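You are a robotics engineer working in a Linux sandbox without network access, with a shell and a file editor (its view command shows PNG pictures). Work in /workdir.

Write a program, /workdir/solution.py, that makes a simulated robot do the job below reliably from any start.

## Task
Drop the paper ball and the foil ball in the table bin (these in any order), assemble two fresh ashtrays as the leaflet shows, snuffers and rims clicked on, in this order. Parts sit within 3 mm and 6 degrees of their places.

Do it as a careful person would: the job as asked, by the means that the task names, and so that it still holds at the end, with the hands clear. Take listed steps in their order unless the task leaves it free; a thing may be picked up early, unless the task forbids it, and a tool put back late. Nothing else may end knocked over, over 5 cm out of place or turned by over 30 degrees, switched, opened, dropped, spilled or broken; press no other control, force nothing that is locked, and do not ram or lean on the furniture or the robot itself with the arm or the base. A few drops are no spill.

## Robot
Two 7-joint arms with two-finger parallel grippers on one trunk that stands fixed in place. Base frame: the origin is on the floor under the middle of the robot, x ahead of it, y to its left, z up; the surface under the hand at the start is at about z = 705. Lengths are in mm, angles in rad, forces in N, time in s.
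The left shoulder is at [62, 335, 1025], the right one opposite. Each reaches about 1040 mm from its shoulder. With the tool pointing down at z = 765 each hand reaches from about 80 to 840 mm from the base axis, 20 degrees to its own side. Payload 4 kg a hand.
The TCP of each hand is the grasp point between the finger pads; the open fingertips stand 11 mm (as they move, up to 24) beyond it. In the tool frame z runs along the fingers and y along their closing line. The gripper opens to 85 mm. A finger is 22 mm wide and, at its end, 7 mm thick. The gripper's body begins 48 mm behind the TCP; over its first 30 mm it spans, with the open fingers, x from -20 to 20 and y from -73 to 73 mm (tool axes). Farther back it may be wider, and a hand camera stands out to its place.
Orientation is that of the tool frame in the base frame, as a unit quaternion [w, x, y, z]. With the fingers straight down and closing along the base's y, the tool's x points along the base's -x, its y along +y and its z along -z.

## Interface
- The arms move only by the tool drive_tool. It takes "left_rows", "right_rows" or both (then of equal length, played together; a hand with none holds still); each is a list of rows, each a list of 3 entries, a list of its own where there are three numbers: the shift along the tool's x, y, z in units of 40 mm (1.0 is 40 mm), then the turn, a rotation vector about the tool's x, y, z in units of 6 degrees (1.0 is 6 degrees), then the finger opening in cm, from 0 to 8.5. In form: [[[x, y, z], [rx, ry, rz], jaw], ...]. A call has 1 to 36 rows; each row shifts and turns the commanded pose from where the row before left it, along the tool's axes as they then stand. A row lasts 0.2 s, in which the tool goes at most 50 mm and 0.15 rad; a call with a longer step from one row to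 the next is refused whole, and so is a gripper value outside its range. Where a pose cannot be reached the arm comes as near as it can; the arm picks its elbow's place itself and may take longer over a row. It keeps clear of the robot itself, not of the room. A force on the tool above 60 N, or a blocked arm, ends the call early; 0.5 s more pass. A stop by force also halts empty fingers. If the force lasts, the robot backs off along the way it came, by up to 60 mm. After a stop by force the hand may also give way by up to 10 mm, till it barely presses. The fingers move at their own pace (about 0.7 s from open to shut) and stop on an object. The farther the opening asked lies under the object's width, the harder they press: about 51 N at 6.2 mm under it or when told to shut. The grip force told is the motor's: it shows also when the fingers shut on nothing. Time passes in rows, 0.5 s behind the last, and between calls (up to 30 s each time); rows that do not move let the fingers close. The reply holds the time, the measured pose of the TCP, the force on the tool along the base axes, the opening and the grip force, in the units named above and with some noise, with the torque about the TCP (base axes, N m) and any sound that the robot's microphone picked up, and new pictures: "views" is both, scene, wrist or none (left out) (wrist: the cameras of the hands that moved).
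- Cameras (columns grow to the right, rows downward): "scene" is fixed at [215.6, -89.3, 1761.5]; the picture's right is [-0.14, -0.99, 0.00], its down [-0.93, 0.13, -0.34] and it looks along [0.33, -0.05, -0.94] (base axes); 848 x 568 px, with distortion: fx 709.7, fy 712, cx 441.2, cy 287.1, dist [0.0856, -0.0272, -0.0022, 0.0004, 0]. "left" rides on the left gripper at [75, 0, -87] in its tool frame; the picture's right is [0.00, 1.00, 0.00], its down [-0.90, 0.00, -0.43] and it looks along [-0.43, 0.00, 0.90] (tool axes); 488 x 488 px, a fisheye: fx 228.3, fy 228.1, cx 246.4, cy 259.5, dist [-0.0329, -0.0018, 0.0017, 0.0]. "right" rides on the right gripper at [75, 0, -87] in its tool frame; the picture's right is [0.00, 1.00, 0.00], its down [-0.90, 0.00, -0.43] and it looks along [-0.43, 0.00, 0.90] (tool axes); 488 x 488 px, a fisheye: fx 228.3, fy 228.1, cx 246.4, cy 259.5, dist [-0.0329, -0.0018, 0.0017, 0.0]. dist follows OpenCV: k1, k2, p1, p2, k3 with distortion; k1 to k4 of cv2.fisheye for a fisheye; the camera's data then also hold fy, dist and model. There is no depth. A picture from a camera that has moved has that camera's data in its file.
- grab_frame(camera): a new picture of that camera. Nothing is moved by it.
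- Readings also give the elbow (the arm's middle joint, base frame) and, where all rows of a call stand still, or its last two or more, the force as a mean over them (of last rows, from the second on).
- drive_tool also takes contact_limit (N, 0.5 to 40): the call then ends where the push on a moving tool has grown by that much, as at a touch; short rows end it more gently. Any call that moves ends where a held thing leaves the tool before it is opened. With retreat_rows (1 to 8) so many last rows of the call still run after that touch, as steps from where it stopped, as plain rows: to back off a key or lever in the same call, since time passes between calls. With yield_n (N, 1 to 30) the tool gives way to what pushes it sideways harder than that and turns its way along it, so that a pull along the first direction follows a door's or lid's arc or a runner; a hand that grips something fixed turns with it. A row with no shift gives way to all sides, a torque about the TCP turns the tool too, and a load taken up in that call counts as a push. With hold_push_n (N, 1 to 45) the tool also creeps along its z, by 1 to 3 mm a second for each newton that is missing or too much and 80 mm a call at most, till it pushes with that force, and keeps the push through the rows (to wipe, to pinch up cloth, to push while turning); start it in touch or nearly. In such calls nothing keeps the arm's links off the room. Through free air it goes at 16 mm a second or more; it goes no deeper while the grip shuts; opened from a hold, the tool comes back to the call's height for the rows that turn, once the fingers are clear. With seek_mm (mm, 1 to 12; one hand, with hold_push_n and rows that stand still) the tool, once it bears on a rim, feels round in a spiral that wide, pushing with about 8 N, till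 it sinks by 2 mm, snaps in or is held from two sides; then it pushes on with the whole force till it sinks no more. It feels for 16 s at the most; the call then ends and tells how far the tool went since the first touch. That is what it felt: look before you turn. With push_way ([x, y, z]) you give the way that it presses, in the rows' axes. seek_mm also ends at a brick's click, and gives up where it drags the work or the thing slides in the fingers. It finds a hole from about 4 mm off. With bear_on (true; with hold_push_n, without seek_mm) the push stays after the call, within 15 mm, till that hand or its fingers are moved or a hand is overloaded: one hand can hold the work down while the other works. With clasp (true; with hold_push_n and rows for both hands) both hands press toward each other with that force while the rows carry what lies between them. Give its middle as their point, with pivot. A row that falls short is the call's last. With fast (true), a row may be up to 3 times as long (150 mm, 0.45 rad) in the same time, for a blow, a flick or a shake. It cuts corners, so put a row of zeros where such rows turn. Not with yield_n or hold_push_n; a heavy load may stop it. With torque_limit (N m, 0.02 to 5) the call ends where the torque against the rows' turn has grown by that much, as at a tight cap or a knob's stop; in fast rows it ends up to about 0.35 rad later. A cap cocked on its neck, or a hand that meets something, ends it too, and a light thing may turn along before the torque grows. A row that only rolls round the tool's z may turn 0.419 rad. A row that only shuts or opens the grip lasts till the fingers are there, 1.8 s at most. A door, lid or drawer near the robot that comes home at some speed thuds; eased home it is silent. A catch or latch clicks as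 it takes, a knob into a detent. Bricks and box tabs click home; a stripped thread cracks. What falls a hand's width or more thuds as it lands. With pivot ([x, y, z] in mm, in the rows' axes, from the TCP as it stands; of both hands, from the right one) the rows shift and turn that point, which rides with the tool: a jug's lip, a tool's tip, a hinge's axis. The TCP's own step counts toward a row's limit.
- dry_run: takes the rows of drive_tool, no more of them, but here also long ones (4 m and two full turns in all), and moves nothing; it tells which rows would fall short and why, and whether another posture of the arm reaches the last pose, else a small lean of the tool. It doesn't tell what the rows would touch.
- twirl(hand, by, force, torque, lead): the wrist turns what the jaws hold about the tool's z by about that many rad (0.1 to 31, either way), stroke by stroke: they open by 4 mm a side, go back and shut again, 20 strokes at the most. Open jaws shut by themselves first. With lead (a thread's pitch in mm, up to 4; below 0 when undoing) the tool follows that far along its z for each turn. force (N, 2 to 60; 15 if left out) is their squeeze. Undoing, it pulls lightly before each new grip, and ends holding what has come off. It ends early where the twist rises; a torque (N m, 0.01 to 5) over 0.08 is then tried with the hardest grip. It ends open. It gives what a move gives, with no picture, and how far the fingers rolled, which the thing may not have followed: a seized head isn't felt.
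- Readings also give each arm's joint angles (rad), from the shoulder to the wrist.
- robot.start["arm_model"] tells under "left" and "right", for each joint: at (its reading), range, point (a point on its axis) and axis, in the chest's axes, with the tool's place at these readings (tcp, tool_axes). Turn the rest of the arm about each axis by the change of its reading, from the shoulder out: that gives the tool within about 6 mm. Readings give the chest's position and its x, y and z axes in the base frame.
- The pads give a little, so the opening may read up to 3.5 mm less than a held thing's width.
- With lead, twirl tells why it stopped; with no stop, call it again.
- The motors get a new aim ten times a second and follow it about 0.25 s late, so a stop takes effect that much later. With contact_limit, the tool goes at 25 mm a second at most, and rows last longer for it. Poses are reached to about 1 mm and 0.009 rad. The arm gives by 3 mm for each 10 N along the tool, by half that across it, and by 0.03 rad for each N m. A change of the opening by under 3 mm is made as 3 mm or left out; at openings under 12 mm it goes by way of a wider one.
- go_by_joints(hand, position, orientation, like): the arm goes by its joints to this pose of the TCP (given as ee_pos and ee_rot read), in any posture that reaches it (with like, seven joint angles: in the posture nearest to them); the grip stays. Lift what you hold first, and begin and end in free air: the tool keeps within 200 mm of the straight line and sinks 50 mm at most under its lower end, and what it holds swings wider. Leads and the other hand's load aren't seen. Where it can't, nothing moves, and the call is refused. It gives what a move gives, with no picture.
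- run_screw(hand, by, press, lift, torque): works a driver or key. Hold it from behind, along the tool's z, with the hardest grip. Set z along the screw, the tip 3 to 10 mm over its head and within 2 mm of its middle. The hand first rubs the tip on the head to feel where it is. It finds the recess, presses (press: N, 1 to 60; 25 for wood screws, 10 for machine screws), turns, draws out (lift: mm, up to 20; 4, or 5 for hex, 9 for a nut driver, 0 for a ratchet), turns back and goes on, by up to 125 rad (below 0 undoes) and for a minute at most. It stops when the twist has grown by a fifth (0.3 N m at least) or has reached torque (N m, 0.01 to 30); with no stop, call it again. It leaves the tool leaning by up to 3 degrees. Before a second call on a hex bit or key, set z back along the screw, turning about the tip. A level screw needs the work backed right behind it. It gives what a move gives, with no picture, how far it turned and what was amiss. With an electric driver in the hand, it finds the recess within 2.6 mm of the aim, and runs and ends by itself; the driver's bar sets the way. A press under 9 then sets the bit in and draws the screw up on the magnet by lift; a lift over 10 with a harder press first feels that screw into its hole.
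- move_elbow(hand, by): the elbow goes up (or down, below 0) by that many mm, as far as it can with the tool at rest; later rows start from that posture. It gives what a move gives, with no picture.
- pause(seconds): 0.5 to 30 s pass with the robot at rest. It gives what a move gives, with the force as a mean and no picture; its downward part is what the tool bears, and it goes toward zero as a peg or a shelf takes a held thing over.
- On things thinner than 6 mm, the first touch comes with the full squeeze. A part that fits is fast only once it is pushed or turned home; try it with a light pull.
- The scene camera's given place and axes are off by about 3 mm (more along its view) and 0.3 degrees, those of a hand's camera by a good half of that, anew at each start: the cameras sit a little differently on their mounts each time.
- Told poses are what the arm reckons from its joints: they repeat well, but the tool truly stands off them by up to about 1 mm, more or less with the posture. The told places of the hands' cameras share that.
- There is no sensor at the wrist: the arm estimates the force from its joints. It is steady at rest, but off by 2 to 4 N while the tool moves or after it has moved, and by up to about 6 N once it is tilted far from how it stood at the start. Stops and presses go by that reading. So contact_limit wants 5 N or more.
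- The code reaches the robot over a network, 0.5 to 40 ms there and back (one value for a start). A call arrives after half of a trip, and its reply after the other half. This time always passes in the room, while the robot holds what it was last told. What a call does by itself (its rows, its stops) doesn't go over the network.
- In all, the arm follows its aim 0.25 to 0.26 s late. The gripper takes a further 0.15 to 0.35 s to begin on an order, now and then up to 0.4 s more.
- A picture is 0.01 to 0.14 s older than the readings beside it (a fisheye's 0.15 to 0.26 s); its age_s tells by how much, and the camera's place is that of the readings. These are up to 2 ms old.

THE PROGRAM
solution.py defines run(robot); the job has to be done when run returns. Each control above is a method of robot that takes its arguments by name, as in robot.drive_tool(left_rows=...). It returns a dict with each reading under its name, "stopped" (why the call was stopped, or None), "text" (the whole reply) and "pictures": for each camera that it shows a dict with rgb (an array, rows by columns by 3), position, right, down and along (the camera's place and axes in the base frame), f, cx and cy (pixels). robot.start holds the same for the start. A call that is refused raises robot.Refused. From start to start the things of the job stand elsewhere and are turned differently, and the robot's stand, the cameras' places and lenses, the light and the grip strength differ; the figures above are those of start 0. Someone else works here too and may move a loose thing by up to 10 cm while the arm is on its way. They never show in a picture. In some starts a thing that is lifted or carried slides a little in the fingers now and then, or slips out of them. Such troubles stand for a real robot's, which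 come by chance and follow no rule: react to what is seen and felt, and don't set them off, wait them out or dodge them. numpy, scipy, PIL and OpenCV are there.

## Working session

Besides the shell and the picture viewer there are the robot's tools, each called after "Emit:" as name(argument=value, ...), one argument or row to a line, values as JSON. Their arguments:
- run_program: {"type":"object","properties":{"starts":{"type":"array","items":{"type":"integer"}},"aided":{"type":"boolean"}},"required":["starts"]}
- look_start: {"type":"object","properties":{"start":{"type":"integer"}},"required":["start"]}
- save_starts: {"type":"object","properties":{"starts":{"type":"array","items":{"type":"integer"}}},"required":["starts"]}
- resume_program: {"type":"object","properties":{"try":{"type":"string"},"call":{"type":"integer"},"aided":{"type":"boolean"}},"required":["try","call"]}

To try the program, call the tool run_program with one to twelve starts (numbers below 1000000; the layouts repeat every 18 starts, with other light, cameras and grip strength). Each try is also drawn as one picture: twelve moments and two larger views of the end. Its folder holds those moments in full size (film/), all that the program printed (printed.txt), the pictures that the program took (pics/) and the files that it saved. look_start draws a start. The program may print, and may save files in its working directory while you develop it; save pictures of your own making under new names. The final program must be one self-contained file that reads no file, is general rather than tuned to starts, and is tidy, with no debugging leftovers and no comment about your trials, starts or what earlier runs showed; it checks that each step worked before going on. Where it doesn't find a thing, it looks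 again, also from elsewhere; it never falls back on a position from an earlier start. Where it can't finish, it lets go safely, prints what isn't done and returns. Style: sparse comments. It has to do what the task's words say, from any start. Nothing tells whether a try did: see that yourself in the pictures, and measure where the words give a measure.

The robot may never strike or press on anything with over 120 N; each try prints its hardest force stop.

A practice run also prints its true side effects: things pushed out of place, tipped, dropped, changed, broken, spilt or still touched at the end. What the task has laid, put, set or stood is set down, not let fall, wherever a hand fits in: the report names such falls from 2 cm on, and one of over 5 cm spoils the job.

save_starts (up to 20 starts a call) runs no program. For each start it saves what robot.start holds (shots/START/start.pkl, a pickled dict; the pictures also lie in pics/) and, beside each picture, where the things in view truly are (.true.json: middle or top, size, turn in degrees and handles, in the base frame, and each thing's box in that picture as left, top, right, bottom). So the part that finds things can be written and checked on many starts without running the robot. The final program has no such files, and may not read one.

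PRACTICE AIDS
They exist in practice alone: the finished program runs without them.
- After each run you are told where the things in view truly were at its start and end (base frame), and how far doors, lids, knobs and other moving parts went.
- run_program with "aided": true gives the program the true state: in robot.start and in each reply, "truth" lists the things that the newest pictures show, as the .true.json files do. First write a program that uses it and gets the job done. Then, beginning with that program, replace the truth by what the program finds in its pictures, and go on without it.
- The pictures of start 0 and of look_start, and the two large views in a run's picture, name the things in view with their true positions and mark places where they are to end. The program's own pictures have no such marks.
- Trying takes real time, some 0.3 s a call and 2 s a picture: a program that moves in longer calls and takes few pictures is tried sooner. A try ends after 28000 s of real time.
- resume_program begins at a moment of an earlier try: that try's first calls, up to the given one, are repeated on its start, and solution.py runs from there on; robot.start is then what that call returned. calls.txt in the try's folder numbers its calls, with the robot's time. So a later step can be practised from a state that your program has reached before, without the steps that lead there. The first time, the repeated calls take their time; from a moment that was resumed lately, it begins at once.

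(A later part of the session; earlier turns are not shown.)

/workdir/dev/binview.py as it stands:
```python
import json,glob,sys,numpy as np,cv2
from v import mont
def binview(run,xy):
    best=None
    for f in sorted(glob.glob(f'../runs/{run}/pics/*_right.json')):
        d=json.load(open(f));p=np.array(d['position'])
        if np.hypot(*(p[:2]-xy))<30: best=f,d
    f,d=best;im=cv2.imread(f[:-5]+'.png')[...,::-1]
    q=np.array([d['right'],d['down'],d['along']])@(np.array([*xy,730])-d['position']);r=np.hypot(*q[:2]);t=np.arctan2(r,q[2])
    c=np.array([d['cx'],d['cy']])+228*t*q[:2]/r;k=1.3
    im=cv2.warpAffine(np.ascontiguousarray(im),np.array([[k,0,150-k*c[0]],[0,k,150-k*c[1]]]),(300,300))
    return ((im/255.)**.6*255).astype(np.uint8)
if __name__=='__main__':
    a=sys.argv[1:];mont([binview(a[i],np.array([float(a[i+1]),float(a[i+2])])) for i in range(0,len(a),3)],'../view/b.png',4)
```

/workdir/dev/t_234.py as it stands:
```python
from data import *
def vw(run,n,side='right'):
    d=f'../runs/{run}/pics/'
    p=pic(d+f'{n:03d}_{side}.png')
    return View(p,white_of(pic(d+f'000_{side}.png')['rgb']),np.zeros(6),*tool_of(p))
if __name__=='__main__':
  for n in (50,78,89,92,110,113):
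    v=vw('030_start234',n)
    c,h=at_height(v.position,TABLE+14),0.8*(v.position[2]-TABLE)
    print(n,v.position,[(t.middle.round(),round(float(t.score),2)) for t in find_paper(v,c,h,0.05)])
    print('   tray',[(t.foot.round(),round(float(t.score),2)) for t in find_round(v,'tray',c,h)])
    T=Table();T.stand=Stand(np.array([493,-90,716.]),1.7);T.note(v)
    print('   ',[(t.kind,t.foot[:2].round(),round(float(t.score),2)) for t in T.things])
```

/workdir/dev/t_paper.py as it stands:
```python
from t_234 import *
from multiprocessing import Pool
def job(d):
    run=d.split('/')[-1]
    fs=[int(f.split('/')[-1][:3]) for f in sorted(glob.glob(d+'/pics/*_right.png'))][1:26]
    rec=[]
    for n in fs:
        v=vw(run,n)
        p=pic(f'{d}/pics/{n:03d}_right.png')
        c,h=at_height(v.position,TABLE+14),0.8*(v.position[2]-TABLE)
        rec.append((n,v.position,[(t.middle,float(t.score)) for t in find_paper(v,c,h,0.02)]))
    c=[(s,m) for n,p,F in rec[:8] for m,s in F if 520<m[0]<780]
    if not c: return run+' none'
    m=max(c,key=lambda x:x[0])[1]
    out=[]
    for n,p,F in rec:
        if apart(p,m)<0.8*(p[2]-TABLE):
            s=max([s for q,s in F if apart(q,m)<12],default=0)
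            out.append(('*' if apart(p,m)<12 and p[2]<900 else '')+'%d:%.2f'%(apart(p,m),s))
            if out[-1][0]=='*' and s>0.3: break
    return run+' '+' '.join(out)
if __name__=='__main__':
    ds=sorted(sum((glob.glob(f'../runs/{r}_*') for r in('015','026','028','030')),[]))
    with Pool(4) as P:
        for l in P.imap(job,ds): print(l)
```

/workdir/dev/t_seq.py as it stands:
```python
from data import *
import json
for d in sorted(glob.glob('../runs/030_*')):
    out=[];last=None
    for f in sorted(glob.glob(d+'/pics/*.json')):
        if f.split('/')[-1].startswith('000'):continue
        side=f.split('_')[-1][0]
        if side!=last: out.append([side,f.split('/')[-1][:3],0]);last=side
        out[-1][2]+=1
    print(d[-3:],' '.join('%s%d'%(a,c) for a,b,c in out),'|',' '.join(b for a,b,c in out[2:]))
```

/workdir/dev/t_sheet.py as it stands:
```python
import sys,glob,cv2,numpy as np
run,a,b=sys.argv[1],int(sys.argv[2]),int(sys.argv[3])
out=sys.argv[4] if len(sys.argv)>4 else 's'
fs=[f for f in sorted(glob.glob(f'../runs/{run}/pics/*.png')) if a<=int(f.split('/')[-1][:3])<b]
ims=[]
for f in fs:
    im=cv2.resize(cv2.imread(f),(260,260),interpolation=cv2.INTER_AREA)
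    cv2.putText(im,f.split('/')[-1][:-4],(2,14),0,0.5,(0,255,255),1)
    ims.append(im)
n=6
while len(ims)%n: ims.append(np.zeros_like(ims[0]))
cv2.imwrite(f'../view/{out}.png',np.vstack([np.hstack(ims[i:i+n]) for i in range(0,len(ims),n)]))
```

```bash
cd /workdir/dev && cp ../solution.py ../solution_v5.py.bak && sed -i "s/for r in('015','026','028','030')/for r in sys.argv[1:]/" t_paper.py && python3 t_paper.py 031 && sed -i "s#'../runs/030_\*'#'../runs/'+sys.argv[1]+'_*'#" t_seq.py && python3 t_seq.py 031
```

```text
031_start116 109:0.27 95:0.75 122:0.63 69:1.11 17:0.74 *1:0.75
031_start234 203:0.00 141:1.01 152:0.67 136:0.94 61:1.16 *1:0.94
116 r6 l4 r14 l4 r4 l4 r4 l5 r4 l4 r4 l4 | 047 133 162 191 218 246 282 314 347 384
234 r6 l4 r14 l4 r4 l4 r4 l4 r10 l4 r4 l4 | 047 130 157 186 212 240 266 336 371 404
```

Emit:
run_program(
  starts=[240,241,242,243,244,245,247,250,252,257,260,269],
)

```text
start 240: the program ran to its end; ended at 544 s after 400 calls; force stops 0; side effects: none; picture: runs/032_start240/film.png
truly, at the start (base frame, mm): paper ball middle [639.0, 35.0, 720.0], turned -97.0 degrees; table bin middle [638.0, -185.0, 755.0], turned -90.0 degrees; foil ball middle [576.0, -89.0, 716.0], turned -28.0 degrees; ashtray stand middle [448.0, 16.0, 716.0], turned -97.0 degrees; steel dish middle [395.0, 215.0, 730.0], turned -87.0 degrees; black liner middle [512.0, 220.0, 731.0], turned -87.0 degrees; steel grate middle [509.0, 393.0, 720.0], turned -63.0 degrees; steel dish middle [358.0, -186.0, 730.0], turned 99.0 degrees; black liner middle [508.0, -202.0, 731.0], turned -90.0 degrees; steel grate middle [508.0, -334.0, 720.0], turned -90.0 degrees; brass snuffer middle [376.0, 282.0, 722.0], turned -80.0 degrees; notched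 rim middle [388.0, 389.0, 720.0], turned -7.0 degrees; brass snuffer middle [368.0, -296.0, 722.0], turned 2.0 degrees; notched rim middle [392.0, -387.0, 720.0], turned 156.0 degrees; green parts board middle [448.0, -268.0, 709.0], turned -90.0 degrees; paper scrap middle [654.0, -387.0, 715.0], its own corners [[661.0, -367.0, 717.0], [633.0, -383.0, 709.0], [648.0, -404.0, 710.0], [671.0, -388.0, 710.0]], 100% lying open
truly, at the end (base frame, mm): paper ball middle [590.0, -280.0, 721.0], turned 113.0 degrees; table bin middle [620.0, -260.0, 755.0], turned -90.0 degrees; foil ball middle [634.0, -230.0, 719.0], turned 87.0 degrees; ashtray stand middle [448.0, 16.0, 716.0], turned -97.0 degrees; steel dish middle [456.0, 72.0, 738.0], turned 172.0 degrees; black liner middle [455.0, 72.0, 743.0], turned -178.0 degrees; steel grate middle [456.0, 72.0, 748.0], turned -99.0 degrees; steel dish middle [442.0, -39.0, 738.0], turned 117.0 degrees; black liner middle [443.0, -39.0, 743.0], turned 0.0 degrees; steel grate middle [443.0, -39.0, 748.0], turned -97.0 degrees; brass snuffer middle [455.0, 72.0, 764.0], turned -141.0 degrees; notched rim middle [456.0, 72.0, 757.0], turned -95.0 degrees; brass snuffer middle [443.0, -39.0, 764.0], turned 72.0 degrees; notched rim middle [442.0, -39.0, 757.0], turned -95.0 degrees; green parts board middle [448.0, -268.0, 709.0], turned -90.0 degrees; green parts board middle [449.0, 283.0, 709.0], turned -87.0 degrees

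start 241: the program ran to its end; ended at 591 s after 400 calls; force stops 0; side effects: none; picture: runs/032_start241/film.png
truly, at the start (base frame, mm): paper ball middle [753.0, -66.0, 720.0], turned -90.0 degrees; table bin middle [730.0, -255.0, 755.0], turned -91.0 degrees; foil ball middle [697.0, -42.0, 716.0], turned 22.0 degrees; ashtray stand middle [570.0, -54.0, 716.0], turned -90.0 degrees; steel dish middle [490.0, 152.0, 730.0], turned -90.0 degrees; black liner middle [646.0, 134.0, 731.0], turned 19.0 degrees; steel grate middle [644.0, 273.0, 720.0], turned -87.0 degrees; steel dish middle [490.0, -252.0, 730.0], turned -90.0 degrees; black liner middle [608.0, -252.0, 731.0], turned -90.0 degrees; steel grate middle [608.0, -384.0, 720.0], turned -90.0 degrees; brass snuffer middle [602.0, 364.0, 714.0], turned 177.0 degrees; notched rim middle [469.0, 316.0, 719.0], turned -51.0 degrees; brass snuffer middle [552.0, -318.0, 722.0], turned 180.0 degrees; notched rim middle [465.0, -411.0, 720.0], turned -139.0 degrees; green parts board middle [548.0, 218.0, 709.0], turned -90.0 degrees; green parts board middle [548.0, -318.0, 709.0], turned -90.0 degrees
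truly, at the end (base frame, mm): table bin middle [730.0, -255.0, 755.0], turned -91.0 degrees; foil ball middle [740.0, -253.0, 719.0], turned -137.0 degrees; ashtray stand middle [570.0, -54.0, 716.0], turned -90.0 degrees; steel dish middle [571.0, 1.0, 738.0], turned 171.0 degrees; black liner middle [571.0, 1.0, 743.0], turned -61.0 degrees; steel grate middle [571.0, 1.0, 748.0], turned -89.0 degrees; steel dish middle [571.0, -110.0, 738.0], turned -49.0 degrees; black liner middle [572.0, -110.0, 743.0], turned -1.0 degrees; steel grate middle [571.0, -110.0, 748.0], turned 90.0 degrees; brass snuffer middle [571.0, 1.0, 764.0], turned -91.0 degrees; notched rim middle [571.0, 1.0, 757.0], turned -89.0 degrees; brass snuffer middle [572.0, -110.0, 764.0], turned -90.0 degrees; notched rim middle [571.0, -110.0, 757.0], turned -90.0 degrees; green parts board middle [548.0, 218.0, 709.0], turned -90.0 degrees; green parts board middle [548.0, -318.0, 709.0], turned -90.0 degrees; ashtray middle [748.0, -447.0, 724.0], turned -166.0 degrees

start 242: the program ran to its end; ended at 529 s after 371 calls; force stops 0; side effects: none; picture: runs/032_start242/film.png
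truly, at the start (base frame, mm): paper ball middle [530.0, -97.0, 720.0], turned -91.0 degrees; table bin middle [588.0, -285.0, 755.0], turned -90.0 degrees; foil ball middle [505.0, -161.0, 720.0], turned -105.0 degrees; ashtray stand middle [379.0, -99.0, 716.0], turned -91.0 degrees; steel dish middle [340.0, 102.0, 730.0], turned -90.0 degrees; black liner middle [458.0, 102.0, 731.0], turned -90.0 degrees; steel grate middle [489.0, 213.0, 720.0], turned -143.0 degrees; steel dish middle [335.0, -285.0, 730.0], turned -15.0 degrees; black liner middle [458.0, -302.0, 731.0], turned -90.0 degrees; steel grate middle [458.0, -434.0, 720.0], turned -90.0 degrees; brass snuffer middle [402.0, 168.0, 722.0], turned 180.0 degrees; notched rim middle [343.0, 234.0, 720.0], turned 180.0 degrees; brass snuffer middle [402.0, -368.0, 722.0], turned 180.0 degrees; notched rim middle [343.0, -434.0, 720.0], turned 180.0 degrees; paper tissue middle [625.0, 160.0, 706.0], its own corners [[709.0, 264.0, 706.0], [521.0, 244.0, 705.0], [541.0, 55.0, 706.0], [729.0, 75.0, 706.0]], 100% lying open; green parts board middle [398.0, -368.0, 709.0], turned -90.0 degrees
truly, at the end (base frame, mm): table bin middle [588.0, -285.0, 755.0], turned -90.0 degrees; foil ball middle [582.0, -310.0, 720.0], turned 145.0 degrees; ashtray stand middle [379.0, -99.0, 716.0], turned -91.0 degrees; steel dish middle [380.0, -44.0, 738.0], turned -171.0 degrees; black liner middle [381.0, -44.0, 743.0], turned -161.0 degrees; steel grate middle [381.0, -44.0, 748.0], turned 88.0 degrees; steel dish middle [377.0, -155.0, 738.0], turned 65.0 degrees; black liner middle [377.0, -156.0, 743.0], turned 0.0 degrees; steel grate middle [377.0, -156.0, 748.0], turned 89.0 degrees; brass snuffer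 middle [381.0, -44.0, 764.0], turned 110.0 degrees; notched rim middle [380.0, -44.0, 757.0], turned 148.0 degrees; brass snuffer middle [377.0, -156.0, 764.0], turned -98.0 degrees; notched rim middle [377.0, -155.0, 757.0], turned -93.0 degrees; green parts board middle [398.0, -368.0, 709.0], turned -90.0 degrees; green parts board middle [398.0, 168.0, 709.0], turned -90.0 degrees; ashtray middle [598.0, -497.0, 724.0], turned -166.0 degrees

start 243: the program ran to its end; ended at 522 s after 371 calls; force stops 0; side effects: none; picture: runs/032_start243/film.png
truly, at the start (base frame, mm): paper ball middle [723.0, -37.0, 720.0], turned -79.0 degrees; table bin middle [738.0, -235.0, 755.0], turned -90.0 degrees; foil ball middle [718.0, -93.0, 720.0], turned 50.0 degrees; ashtray stand middle [572.0, -44.0, 716.0], turned -94.0 degrees; steel dish middle [482.0, 148.0, 730.0], turned -89.0 degrees; black liner middle [618.0, 166.0, 731.0], turned 18.0 degrees; steel grate middle [650.0, 314.0, 719.0], turned -37.0 degrees; steel dish middle [490.0, -252.0, 730.0], turned -90.0 degrees; black liner middle [624.0, -226.0, 731.0], turned -79.0 degrees; steel grate middle [608.0, -384.0, 720.0], turned -90.0 degrees; brass snuffer middle [492.0, 221.0, 722.0], turned -100.0 degrees; notched rim middle [483.0, 319.0, 720.0], turned -81.0 degrees; brass snuffer middle [626.0, -301.0, 722.0], turned 150.0 degrees; notched rim middle [493.0, -384.0, 720.0], turned 180.0 degrees; green parts board middle [539.0, 215.0, 709.0], turned -89.0 degrees; green parts board middle [548.0, -318.0, 709.0], turned -90.0 degrees
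truly, at the end (base frame, mm): paper ball middle [762.0, -220.0, 720.0], turned 134.0 degrees; table bin middle [738.0, -235.0, 755.0], turned -90.0 degrees; foil ball middle [717.0, -234.0, 720.0], turned 1.0 degrees; ashtray stand middle [573.0, -44.0, 716.0], turned -94.0 degrees; steel dish middle [578.0, 11.0, 738.0], turned 170.0 degrees; black liner middle [578.0, 10.0, 743.0], turned -72.0 degrees; steel grate middle [578.0, 10.0, 748.0], turned -94.0 degrees; steel dish middle [569.0, -100.0, 738.0], turned -50.0 degrees; black liner middle [570.0, -100.0, 743.0], turned 11.0 degrees; steel grate middle [570.0, -99.0, 748.0], turned 86.0 degrees; brass snuffer middle [578.0, 10.0, 764.0], turned 165.0 degrees; notched rim middle [578.0, 11.0, 757.0], turned 148.0 degrees; brass snuffer middle [570.0, -100.0, 764.0], turned -120.0 degrees; notched rim middle [569.0, -100.0, 757.0], turned -95.0 degrees; green parts board middle [548.0, -318.0, 709.0], turned -90.0 degrees; green parts board middle [539.0, 215.0, 709.0], turned -89.0 degrees

start 244: the program ran to its end; ended at 707 s after 515 calls; force stops 0; side effects: none; picture: runs/032_start244/film.png
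truly, at the start (base frame, mm): paper ball middle [738.0, 88.0, 720.0], turned -71.0 degrees; table bin middle [727.0, -145.0, 755.0], turned -90.0 degrees; foil ball middle [674.0, -41.0, 716.0], turned -80.0 degrees; ashtray stand middle [529.0, 44.0, 716.0], turned 52.0 degrees; steel dish middle [454.0, 265.0, 730.0], turned 95.0 degrees; black liner middle [604.0, 256.0, 731.0], turned -94.0 degrees; steel grate middle [614.0, 388.0, 720.0], turned -94.0 degrees; steel dish middle [490.0, -152.0, 730.0], turned -90.0 degrees; black liner middle [608.0, -152.0, 731.0], turned -90.0 degrees; steel grate middle [608.0, -284.0, 720.0], turned -90.0 degrees; brass snuffer middle [632.0, 468.0, 714.0], turned 0.0 degrees; notched rim middle [475.0, 433.0, 719.0], turned 109.0 degrees; brass snuffer middle [490.0, -230.0, 722.0], turned -38.0 degrees; notched rim middle [476.0, -312.0, 720.0], turned 103.0 degrees; green parts board middle [549.0, 327.0, 709.0], turned -94.0 degrees; green parts board middle [548.0, -218.0, 709.0], turned -90.0 degrees
truly, at the end (base frame, mm): paper ball middle [725.0, -158.0, 721.0], turned -86.0 degrees; table bin middle [727.0, -145.0, 755.0], turned -90.0 degrees; foil ball middle [734.0, -114.0, 722.0], turned 94.0 degrees; ashtray stand middle [529.0, 44.0, 716.0], turned 52.0 degrees; steel dish middle [565.0, 87.0, 738.0], turned -22.0 degrees; black liner middle [565.0, 87.0, 743.0], turned 174.0 degrees; steel grate middle [565.0, 87.0, 748.0], turned -128.0 degrees; steel dish middle [495.0, 0.0, 738.0], turned 1.0 degrees; black liner middle [495.0, 0.0, 743.0], turned -18.0 degrees; steel grate middle [495.0, 0.0, 748.0], turned 53.0 degrees; brass snuffer middle [565.0, 87.0, 764.0], turned 70.0 degrees; notched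 rim middle [565.0, 87.0, 757.0], turned -10.0 degrees; brass snuffer middle [495.0, 0.0, 764.0], turned 11.0 degrees; notched rim middle [495.0, 0.0, 757.0], turned 110.0 degrees; green parts board middle [549.0, 327.0, 709.0], turned -94.0 degrees; green parts board middle [548.0, -218.0, 709.0], turned -90.0 degrees

start 245: the program ran to its end; ended at 630 s after 442 calls; force stops 0; side effects: none; picture: runs/032_start245/film.png
truly, at the start (base frame, mm): paper ball middle [676.0, 68.0, 720.0], turned -94.0 degrees; table bin middle [680.0, -143.0, 755.0], turned -95.0 degrees; foil ball middle [707.0, 12.0, 720.0], turned -109.0 degrees; ashtray stand middle [514.0, 44.0, 716.0], turned -85.0 degrees; steel dish middle [426.0, 229.0, 730.0], turned -13.0 degrees; black liner middle [590.0, 321.0, 731.0], turned 75.0 degrees; steel grate middle [558.0, 447.0, 719.0], turned 113.0 degrees; steel dish middle [440.0, -152.0, 730.0], turned -90.0 degrees; black liner middle [558.0, -152.0, 731.0], turned -90.0 degrees; steel grate middle [558.0, -284.0, 720.0], turned -90.0 degrees; brass snuffer middle [565.0, 170.0, 714.0], turned 160.0 degrees; notched rim middle [416.0, 441.0, 718.0], turned 120.0 degrees; brass snuffer middle [502.0, -218.0, 722.0], turned 180.0 degrees; notched rim middle [412.0, -293.0, 720.0], turned -116.0 degrees; green parts board middle [498.0, -218.0, 709.0], turned -90.0 degrees; paper scrap middle [704.0, -337.0, 715.0], its own corners [[711.0, -317.0, 717.0], [683.0, -333.0, 709.0], [698.0, -354.0, 710.0], [721.0, -338.0, 710.0]], 100% lying open
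truly, at the end (base frame, mm): table bin middle [680.0, -143.0, 755.0], turned -95.0 degrees; foil ball middle [706.0, -132.0, 722.0], turned -118.0 degrees; ashtray stand middle [514.0, 44.0, 716.0], turned -85.0 degrees; steel dish middle [510.0, 100.0, 738.0], turned -113.0 degrees; black liner middle [511.0, 100.0, 743.0], turned -13.0 degrees; steel grate middle [510.0, 100.0, 748.0], turned 93.0 degrees; steel dish middle [519.0, -11.0, 738.0], turned -60.0 degrees; black liner middle [519.0, -11.0, 743.0], turned -10.0 degrees; steel grate middle [519.0, -10.0, 748.0], turned 94.0 degrees; brass snuffer middle [511.0, 100.0, 764.0], turned 116.0 degrees; notched rim middle [510.0, 100.0, 757.0], turned 34.0 degrees; brass snuffer middle [519.0, -11.0, 764.0], turned -91.0 degrees; notched rim middle [519.0, -11.0, 757.0], turned -85.0 degrees; green parts board middle [500.0, 316.0, 709.0], turned -89.0 degrees; green parts board middle [498.0, -218.0, 709.0], turned -90.0 degrees; ashtray middle [698.0, -347.0, 724.0], turned -166.0 degrees

start 247: the program ran to its end; ended at 529 s after 374 calls; force stops 0; side effects: none; picture: runs/032_start247/film.png
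truly, at the start (base frame, mm): paper ball middle [767.0, -60.0, 720.0], turned -91.0 degrees; table bin middle [720.0, -286.0, 755.0], turned -91.0 degrees; foil ball middle [783.0, -187.0, 716.0], turned 36.0 degrees; ashtray stand middle [573.0, -100.0, 716.0], turned -90.0 degrees; steel dish middle [522.0, 88.0, 730.0], turned -95.0 degrees; black liner middle [646.0, 94.0, 731.0], turned -60.0 degrees; steel grate middle [613.0, 256.0, 720.0], turned -77.0 degrees; steel dish middle [484.0, -291.0, 730.0], turned -91.0 degrees; black liner middle [602.0, -293.0, 731.0], turned -91.0 degrees; steel grate middle [599.0, -425.0, 720.0], turned -91.0 degrees; brass snuffer middle [552.0, 168.0, 722.0], turned 180.0 degrees; notched rim middle [467.0, 221.0, 720.0], turned -113.0 degrees; brass snuffer middle [544.0, -358.0, 722.0], turned 179.0 degrees; notched rim middle [477.0, -452.0, 720.0], turned -118.0 degrees; green parts board middle [548.0, 168.0, 709.0], turned -90.0 degrees; green parts board middle [540.0, -358.0, 709.0], turned -91.0 degrees
truly, at the end (base frame, mm): paper ball middle [738.0, -289.0, 721.0], turned -143.0 degrees; table bin middle [720.0, -286.0, 755.0], turned -91.0 degrees; foil ball middle [697.0, -298.0, 720.0], turned -151.0 degrees; ashtray stand middle [573.0, -100.0, 716.0], turned -90.0 degrees; steel dish middle [573.0, -45.0, 738.0], turned -133.0 degrees; black liner middle [574.0, -45.0, 743.0], turned -142.0 degrees; steel grate middle [574.0, -46.0, 748.0], turned -91.0 degrees; steel dish middle [573.0, -156.0, 738.0], turned -56.0 degrees; black liner middle [574.0, -155.0, 743.0], turned -1.0 degrees; steel grate middle [574.0, -155.0, 748.0], turned 91.0 degrees; brass snuffer middle [574.0, -45.0, 764.0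], turned 94.0 degrees; notched rim middle [573.0, -45.0, 757.0], turned 152.0 degrees; brass snuffer middle [574.0, -155.0, 764.0], turned -90.0 degrees; notched rim middle [573.0, -156.0, 757.0], turned -91.0 degrees; green parts board middle [548.0, 168.0, 709.0], turned -90.0 degrees; green parts board middle [540.0, -358.0, 709.0], turned -91.0 degrees

start 250: the program ran to its end; ended at 588 s after 424 calls; force stops 0; side effects: none; picture: runs/032_start250/film.png
truly, at the start (base frame, mm): paper ball middle [629.0, 67.0, 720.0], turned -58.0 degrees; table bin middle [621.0, -132.0, 755.0], turned -88.0 degrees; foil ball middle [657.0, 23.0, 720.0], turned -58.0 degrees; ashtray stand middle [454.0, 46.0, 716.0], turned -96.0 degrees; steel dish middle [390.0, 252.0, 730.0], turned -90.0 degrees; black liner middle [508.0, 252.0, 731.0], turned -90.0 degrees; steel grate middle [554.0, 370.0, 720.0], turned 22.0 degrees; steel dish middle [367.0, -142.0, 730.0], turned 86.0 degrees; black liner middle [496.0, -153.0, 731.0], turned -91.0 degrees; steel grate middle [495.0, -285.0, 720.0], turned -91.0 degrees; brass snuffer middle [468.0, 349.0, 722.0], turned 49.0 degrees; notched rim middle [385.0, 435.0, 720.0], turned -178.0 degrees; brass snuffer middle [440.0, -219.0, 722.0], turned 179.0 degrees; notched rim middle [355.0, -313.0, 720.0], turned 33.0 degrees; green parts board middle [436.0, -219.0, 709.0], turned -91.0 degrees; green parts board middle [448.0, 318.0, 709.0], turned -90.0 degrees
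truly, at the end (base frame, mm): paper ball middle [648.0, -134.0, 720.0], turned -87.0 degrees; table bin middle [621.0, -132.0, 755.0], turned -88.0 degrees; foil ball middle [614.0, -161.0, 721.0], turned 15.0 degrees; ashtray stand middle [454.0, 46.0, 716.0], turned -96.0 degrees; steel dish middle [461.0, 102.0, 738.0], turned 149.0 degrees; black liner middle [462.0, 102.0, 743.0], turned 180.0 degrees; steel grate middle [461.0, 101.0, 748.0], turned -97.0 degrees; steel dish middle [448.0, -8.0, 738.0], turned 178.0 degrees; black liner middle [448.0, -8.0, 743.0], turned -10.0 degrees; steel grate middle [449.0, -8.0, 748.0], turned -96.0 degrees; brass snuffer middle [462.0, 102.0, 764.0], turned -41.0 degrees; notched rim middle [461.0, 102.0, 757.0], turned 23.0 degrees; brass snuffer middle [448.0, -8.0, 764.0], turned -99.0 degrees; notched rim middle [448.0, -8.0, 757.0], turned 143.0 degrees; green parts board middle [448.0, 318.0, 709.0], turned -90.0 degrees; green parts board middle [436.0, -219.0, 709.0], turned -91.0 degrees

start 252: the program ran to its end; ended at 595 s after 421 calls; force stops 0; side effects: none; picture: runs/032_start252/film.png
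truly, at the start (base frame, mm): paper ball middle [677.0, -50.0, 720.0], turned -92.0 degrees; table bin middle [683.0, -288.0, 755.0], turned -87.0 degrees; foil ball middle [643.0, -178.0, 716.0], turned -17.0 degrees; ashtray stand middle [493.0, -90.0, 716.0], turned -81.0 degrees; steel dish middle [436.0, 141.0, 730.0], turned -92.0 degrees; black liner middle [577.0, 154.0, 731.0], turned 0.0 degrees; steel grate middle [558.0, 269.0, 720.0], turned -92.0 degrees; steel dish middle [440.0, -302.0, 730.0], turned -90.0 degrees; black liner middle [558.0, -302.0, 731.0], turned -90.0 degrees; steel grate middle [558.0, -434.0, 720.0], turned -90.0 degrees; brass snuffer middle [515.0, 87.0, 722.0], turned 88.0 degrees; notched rim middle [443.0, 273.0, 720.0], turned 178.0 degrees; brass snuffer middle [517.0, -513.0, 714.0], turned -4.0 degrees; notched rim middle [443.0, -434.0, 720.0], turned 180.0 degrees; green parts board middle [498.0, -368.0, 709.0], turned -90.0 degrees; green parts board middle [496.0, 205.0, 709.0], turned -92.0 degrees
truly, at the end (base frame, mm): paper ball middle [676.0, -290.0, 721.0], turned -153.0 degrees; table bin middle [683.0, -288.0, 755.0], turned -87.0 degrees; foil ball middle [691.0, -312.0, 719.0], turned -105.0 degrees; ashtray stand middle [493.0, -90.0, 716.0], turned -81.0 degrees; steel dish middle [485.0, -35.0, 738.0], turned 177.0 degrees; black liner middle [485.0, -35.0, 743.0], turned -80.0 degrees; steel grate middle [484.0, -35.0, 748.0], turned 99.0 degrees; steel dish middle [503.0, -145.0, 738.0], turned 1.0 degrees; black liner middle [504.0, -145.0, 743.0], turned 0.0 degrees; steel grate middle [504.0, -145.0, 748.0], turned -81.0 degrees; brass snuffer middle [485.0, -35.0, 764.0], turned 18.0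 degrees; notched rim middle [485.0, -35.0, 757.0], turned 161.0 degrees; brass snuffer middle [504.0, -145.0, 764.0], turned -74.0 degrees; notched rim middle [503.0, -145.0, 757.0], turned -79.0 degrees; green parts board middle [496.0, 205.0, 709.0], turned -92.0 degrees; green parts board middle [498.0, -368.0, 709.0], turned -90.0 degrees

start 257: the program ran to its end; ended at 859 s after 664 calls; force stops 0; side effects: none; picture: runs/032_start257/film.png
truly, at the start (base frame, mm): paper ball middle [742.0, -91.0, 720.0], turned -90.0 degrees; table bin middle [734.0, -297.0, 755.0], turned -88.0 degrees; foil ball middle [756.0, -136.0, 720.0], turned 127.0 degrees; ashtray stand middle [573.0, -100.0, 716.0], turned -90.0 degrees; steel dish middle [490.0, 102.0, 730.0], turned -90.0 degrees; black liner middle [641.0, 121.0, 731.0], turned 162.0 degrees; steel grate middle [608.0, 290.0, 720.0], turned -5.0 degrees; steel dish middle [493.0, -315.0, 730.0], turned 20.0 degrees; black liner middle [617.0, -271.0, 731.0], turned 86.0 degrees; steel grate middle [608.0, -434.0, 720.0], turned -90.0 degrees; brass snuffer middle [461.0, 174.0, 722.0], turned -117.0 degrees; notched rim middle [489.0, 263.0, 720.0], turned -160.0 degrees; brass snuffer middle [633.0, -358.0, 722.0], turned -22.0 degrees; notched rim middle [463.0, -496.0, 718.0], turned -123.0 degrees; green parts board middle [548.0, 168.0, 709.0], turned -90.0 degrees; green parts board middle [548.0, -368.0, 709.0], turned -90.0 degrees
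truly, at the end (base frame, mm): paper ball middle [743.0, -344.0, 721.0], turned 20.0 degrees; table bin middle [714.0, -351.0, 755.0], turned -88.0 degrees; foil ball middle [687.0, -361.0, 720.0], turned 33.0 degrees; ashtray stand middle [573.0, -100.0, 716.0], turned -90.0 degrees; black liner middle [574.0, -44.0, 743.0], turned 95.0 degrees; steel grate middle [574.0, -45.0, 748.0], turned -90.0 degrees; steel dish middle [574.0, -156.0, 738.0], turned 69.0 degrees; black liner middle [575.0, -156.0, 743.0], turned 175.0 degrees; steel grate middle [575.0, -155.0, 748.0], turned 91.0 degrees; brass snuffer middle [574.0, -44.0, 764.0], turned 162.0 degrees; notched rim middle [573.0, -45.0, 757.0], turned 150.0 degrees; brass snuffer middle [575.0, -156.0, 764.0], turned -129.0 degrees; notched rim middle [574.0, -156.0, 757.0], turned -89.0 degrees; green parts board middle [548.0, 168.0, 709.0], turned -90.0 degrees; green parts board middle [548.0, -368.0, 709.0], turned -90.0 degrees; ashtray middle [748.0, -497.0, 724.0], turned -166.0 degrees

start 260: the program ran to its end; ended at 635 s after 446 calls; force stops 0; side effects: none; picture: runs/032_start260/film.png
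truly, at the start (base frame, mm): paper ball middle [530.0, -96.0, 720.0], turned -91.0 degrees; table bin middle [588.0, -285.0, 755.0], turned -90.0 degrees; foil ball middle [506.0, -161.0, 720.0], turned -104.0 degrees; ashtray stand middle [379.0, -99.0, 716.0], turned -91.0 degrees; steel dish middle [340.0, 102.0, 730.0], turned -90.0 degrees; black liner middle [458.0, 102.0, 731.0], turned -90.0 degrees; steel grate middle [489.0, 213.0, 720.0], turned -143.0 degrees; steel dish middle [335.0, -285.0, 730.0], turned -15.0 degrees; black liner middle [458.0, -302.0, 731.0], turned -90.0 degrees; steel grate middle [458.0, -434.0, 720.0], turned -90.0 degrees; brass snuffer middle [402.0, 168.0, 722.0], turned 180.0 degrees; notched rim middle [343.0, 234.0, 720.0], turned 180.0 degrees; brass snuffer middle [402.0, -368.0, 722.0], turned -180.0 degrees; notched rim middle [343.0, -434.0, 720.0], turned 180.0 degrees; paper tissue middle [625.0, 160.0, 706.0], its own corners [[709.0, 264.0, 706.0], [521.0, 245.0, 705.0], [541.0, 56.0, 706.0], [729.0, 75.0, 706.0]], 100% lying open; green parts board middle [398.0, 168.0, 709.0], turned -90.0 degrees
truly, at the end (base frame, mm): table bin middle [588.0, -285.0, 755.0], turned -90.0 degrees; foil ball middle [599.0, -306.0, 721.0], turned 71.0 degrees; ashtray stand middle [379.0, -99.0, 716.0], turned -91.0 degrees; steel dish middle [381.0, -44.0, 738.0], turned -171.0 degrees; black liner middle [381.0, -44.0, 743.0], turned -160.0 degrees; steel grate middle [381.0, -43.0, 748.0], turned 89.0 degrees; steel dish middle [378.0, -155.0, 738.0], turned 35.0 degrees; black liner middle [377.0, -155.0, 743.0], turned -1.0 degrees; steel grate middle [377.0, -155.0, 748.0], turned 88.0 degrees; brass snuffer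 middle [381.0, -44.0, 764.0], turned 109.0 degrees; notched rim middle [381.0, -44.0, 757.0], turned 151.0 degrees; brass snuffer middle [377.0, -155.0, 764.0], turned -101.0 degrees; notched rim middle [378.0, -155.0, 757.0], turned -91.0 degrees; green parts board middle [398.0, -368.0, 709.0], turned -90.0 degrees; green parts board middle [398.0, 168.0, 709.0], turned -90.0 degrees; ashtray middle [598.0, -497.0, 724.0], turned -166.0 degrees

start 269: the program ran to its end; ended at 516 s after 362 calls; force stops 0; side effects: none; picture: runs/032_start269/film.png
truly, at the start (base frame, mm): paper ball middle [751.0, -42.0, 720.0], turned -61.0 degrees; table bin middle [729.0, -235.0, 755.0], turned -92.0 degrees; foil ball middle [777.0, -87.0, 720.0], turned -61.0 degrees; ashtray stand middle [557.0, -52.0, 716.0], turned -88.0 degrees; steel dish middle [474.0, 140.0, 730.0], turned 86.0 degrees; black liner middle [605.0, 137.0, 731.0], turned 154.0 degrees; steel grate middle [642.0, 289.0, 720.0], turned -88.0 degrees; steel dish middle [490.0, -252.0, 730.0], turned -90.0 degrees; black liner middle [608.0, -252.0, 731.0], turned -90.0 degrees; steel grate middle [608.0, -384.0, 720.0], turned -90.0 degrees; brass snuffer middle [583.0, 214.0, 722.0], turned -176.0 degrees; notched rim middle [454.0, 351.0, 718.0], turned 149.0 degrees; brass snuffer middle [506.0, -340.0, 722.0], turned 53.0 degrees; notched rim middle [493.0, -439.0, 720.0], turned -1.0 degrees; green parts board middle [548.0, -318.0, 709.0], turned -90.0 degrees; green parts board middle [536.0, 222.0, 709.0], turned -89.0 degrees
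truly, at the end (base frame, mm): table bin middle [729.0, -235.0, 755.0], turned -92.0 degrees; ashtray stand middle [557.0, -51.0, 716.0], turned -88.0 degrees; steel dish middle [556.0, 4.0, 738.0], turned -12.0 degrees; black liner middle [557.0, 4.0, 743.0], turned 74.0 degrees; steel grate middle [556.0, 3.0, 748.0], turned 92.0 degrees; steel dish middle [561.0, -107.0, 738.0], turned 19.0 degrees; black liner middle [562.0, -107.0, 743.0], turned 1.0 degrees; steel grate middle [561.0, -107.0, 748.0], turned -88.0 degrees; brass snuffer middle [557.0, 4.0, 764.0], turned 92.0 degrees; notched rim middle [556.0, 4.0, 757.0], turned 34.0 degrees; brass snuffer middle [562.0, -107.0, 764.0], turned 144.0 degrees; notched rim middle [561.0, -107.0, 757.0], turned 151.0 degrees; green parts board middle [536.0, 222.0, 709.0], turned -89.0 degrees; green parts board middle [548.0, -318.0, 709.0], turned -90.0 degrees; ashtray middle [748.0, -447.0, 724.0], turned -166.0 degrees; sponge middle [750.0, 430.0, 721.0]
```

```bash
cd /workdir/dev && cat ../runs/03[12]_*/printed.txt | wc -c; python3 t_seq.py 032; python3 t_paper.py 032; python3 binview.py 032_start241 730 -255 032_start242 588 -285 032_start245 680 -143 032_start260 588 -285 032_start269 729 -235 031_start116 588 -285
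python3 - <<'EOF'
import numpy as np
D={240:"448 16 -97|456 72 455 72 456 72 -99 455 72 456 72 -95|442 -39 443 -39 443 -39 -97 443 -39 442 -39 -95",
241:"570 -54 -90|571 1 571 1 571 1 -89 571 1 571 1 -89|571 -110 572 -110 571 -110 90 572 -110 571 -110 -90",
242:"379 -99 -91|380 -44 381 -44 381 -44 88 381 -44 380 -44 148|377 -155 377 -156 377 -156 89 377 -156 377 -155 -93",
243:"573 -44 -94|578 11 578 10 578 10 -94 578 10 578 11 148|569 -100 570 -100 570 -99 86 570 -100 569 -100 -95",
244:"529 44 -128|565 87 565 87 565 87 -128 565 87 565 87 -10|495 0 495 0 495 0 53 495 0 495 0 110",
245:"514 44 -85|510 100 511 100 510 100 93 511 100 510 100 34|519 -11 519 -11 519 -10 94 519 -11 519 -11 -85",
247:"573 -100 -90|573 -45 574 -45 574 -46 -91 574 -45 573 -45 152|573 -156 574 -155 574 -155 91 574 -155 573 -156 -91",
250:"454 46 -96|461 102 462 102 461 101 -97 462 102 461 102 23|448 -8 448 -8 449 -8 -96 448 -8 448 -8 143",
252:"493 -90 -81|485 -35 485 -35 484 -35 99 485 -35 485 -35 161|503 -145 504 -145 504 -145 -81 504 -145 503 -145 -79",
257:"573 -100 -90|nan nan 574 -44 574 -45 -90 574 -44 573 -45 150|574 -156 575 -156 575 -155 91 575 -156 574 -156 -89",
260:"379 -99 -91|381 -44 381 -44 381 -43 89 381 -44 381 -44 151|378 -155 377 -155 377 -155 88 377 -155 378 -155 -91",
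269:"557 -51 -88|556 4 557 4 556 3 92 557 4 556 4 34|561 -107 562 -107 561 -107 -88 562 -107 561 -107 151"}
for s,t in D.items():
    a,*b=[np.array(p.split(),float) for p in t.split('|')];d=[];y=[]
    for k,v in zip((-1,1),b):
        c=a[:2]+k*56*np.array([np.cos(np.radians(a[2])),np.sin(np.radians(a[2]))])
        d+=[np.hypot(*(v[i:i+2]-c)) for i in (0,2,4,7,9)]
        y+=[(v[6]-a[2]+90)%180-90,(v[11]-a[2]+60)%120-60]
    print(s,'worst %.1f mm, %.0f deg'%(np.nanmax(d),np.abs(y).max()))
EOF
python3 t_sheet.py 032_start257 47 330 s1
```

```text
0
240 r6 l4 r17 l4 r4 l4 r4 l4 r5 l4 r4 l5 | 048 144 171 200 226 252 278 336 368 403
241 r6 l4 r14 l4 r4 l4 r4 l4 r4 l11 r4 l4 | 047 130 157 186 215 241 269 303 382 417
242 r6 l4 r14 l4 r4 l4 r4 l4 r4 l4 r5 l4 | 047 133 162 191 217 244 271 304 338 380
243 r6 l4 r17 l4 r4 l4 r4 l4 r4 l4 r4 l4 | 047 140 168 196 225 253 281 314 347 384
244 r6 l4 r14 l4 r5 l4 r5 l4 r5 l22 r5 l5 | 047 133 163 195 221 259 287 338 478 524
245 r6 l4 r18 l4 r4 l4 r6 l4 r4 l13 r4 l4 | 047 145 174 201 227 268 295 330 426 457
247 r6 l4 r14 l7 r4 l4 r4 l4 r4 l4 r4 l4 | 047 133 175 202 230 257 285 318 350 386
250 r6 l4 r27 l4 r4 l4 r4 l4 r4 l4 r6 l5 | 047 173 200 226 252 278 305 339 373 427
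252 r6 l4 r16 l5 r4 l4 r4 l5 r10 l4 r4 l4 | 047 143 182 208 235 261 298 373 405 438
257 r6 l4 r15 l4 r4 l4 r4 l9 r82 l4 r4 l4 | 047 134 161 187 214 241 322 624 655 688
260 r6 l4 r17 l4 r4 l4 r4 l5 r4 l4 r12 l4 | 047 151 180 208 235 259 296 330 363 464
269 r6 l4 r14 l4 r4 l4 r4 l4 r4 l4 r4 l4 | 047 133 161 190 218 244 272 308 344 378
032_start240 163:0.64 126:1.32 160:0.90 119:0.61 *0:0.88
032_start241 96:1.10 148:0.35 60:0.90 27:0.63 *1:1.12
032_start242 107:0.13 96:0.96 120:0.49 71:1.17 15:0.87 *2:0.80
032_start243 99:1.17 115:0.72 150:0.87 59:0.89 22:0.70 182:0.75 *1:0.99
032_start244 96:0.00 141:0.50
032_start245 121:0.91 132:0.81 170:1.01 120:0.65 67:0.67 129:0.68 *5:0.96
032_start247 148:0.81 159:0.00 137:0.77 *3:0.80
032_start250 165:0.14 118:0.50 145:0.05 175:0.19 112:0.83 137:0.73 140:0.31 52:0.77 123:0.72
032_start252 203:0.00 144:1.00 149:0.41 138:0.81 64:1.13 *2:0.69
032_start257 32:0.71 176:0.08 127:0.21 128:0.00 127:0.20 127:0.13 142:0.41 139:0.54
032_start260 107:0.44 97:1.05 120:0.75 73:1.23 13:0.82 *4:0.86
032_start269 116:1.00 157:0.48 55:1.12 73:0.71 174:0.74 *3:0.98
240 worst 1.9 mm, 2 deg
241 worst 2.0 mm, 1 deg
242 worst 1.4 mm, 2 deg
243 worst 2.2 mm, 2 deg
244 worst 1.9 mm, 2 deg
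245 worst 1.9 mm, 2 deg
247 worst 2.2 mm, 2 deg
250 worst 2.2 mm, 1 deg
252 worst 2.3 mm, 2 deg
257 worst 2.2 mm, 1 deg
260 worst 1.4 mm, 2 deg
269 worst 3.0 mm, 2 deg
```

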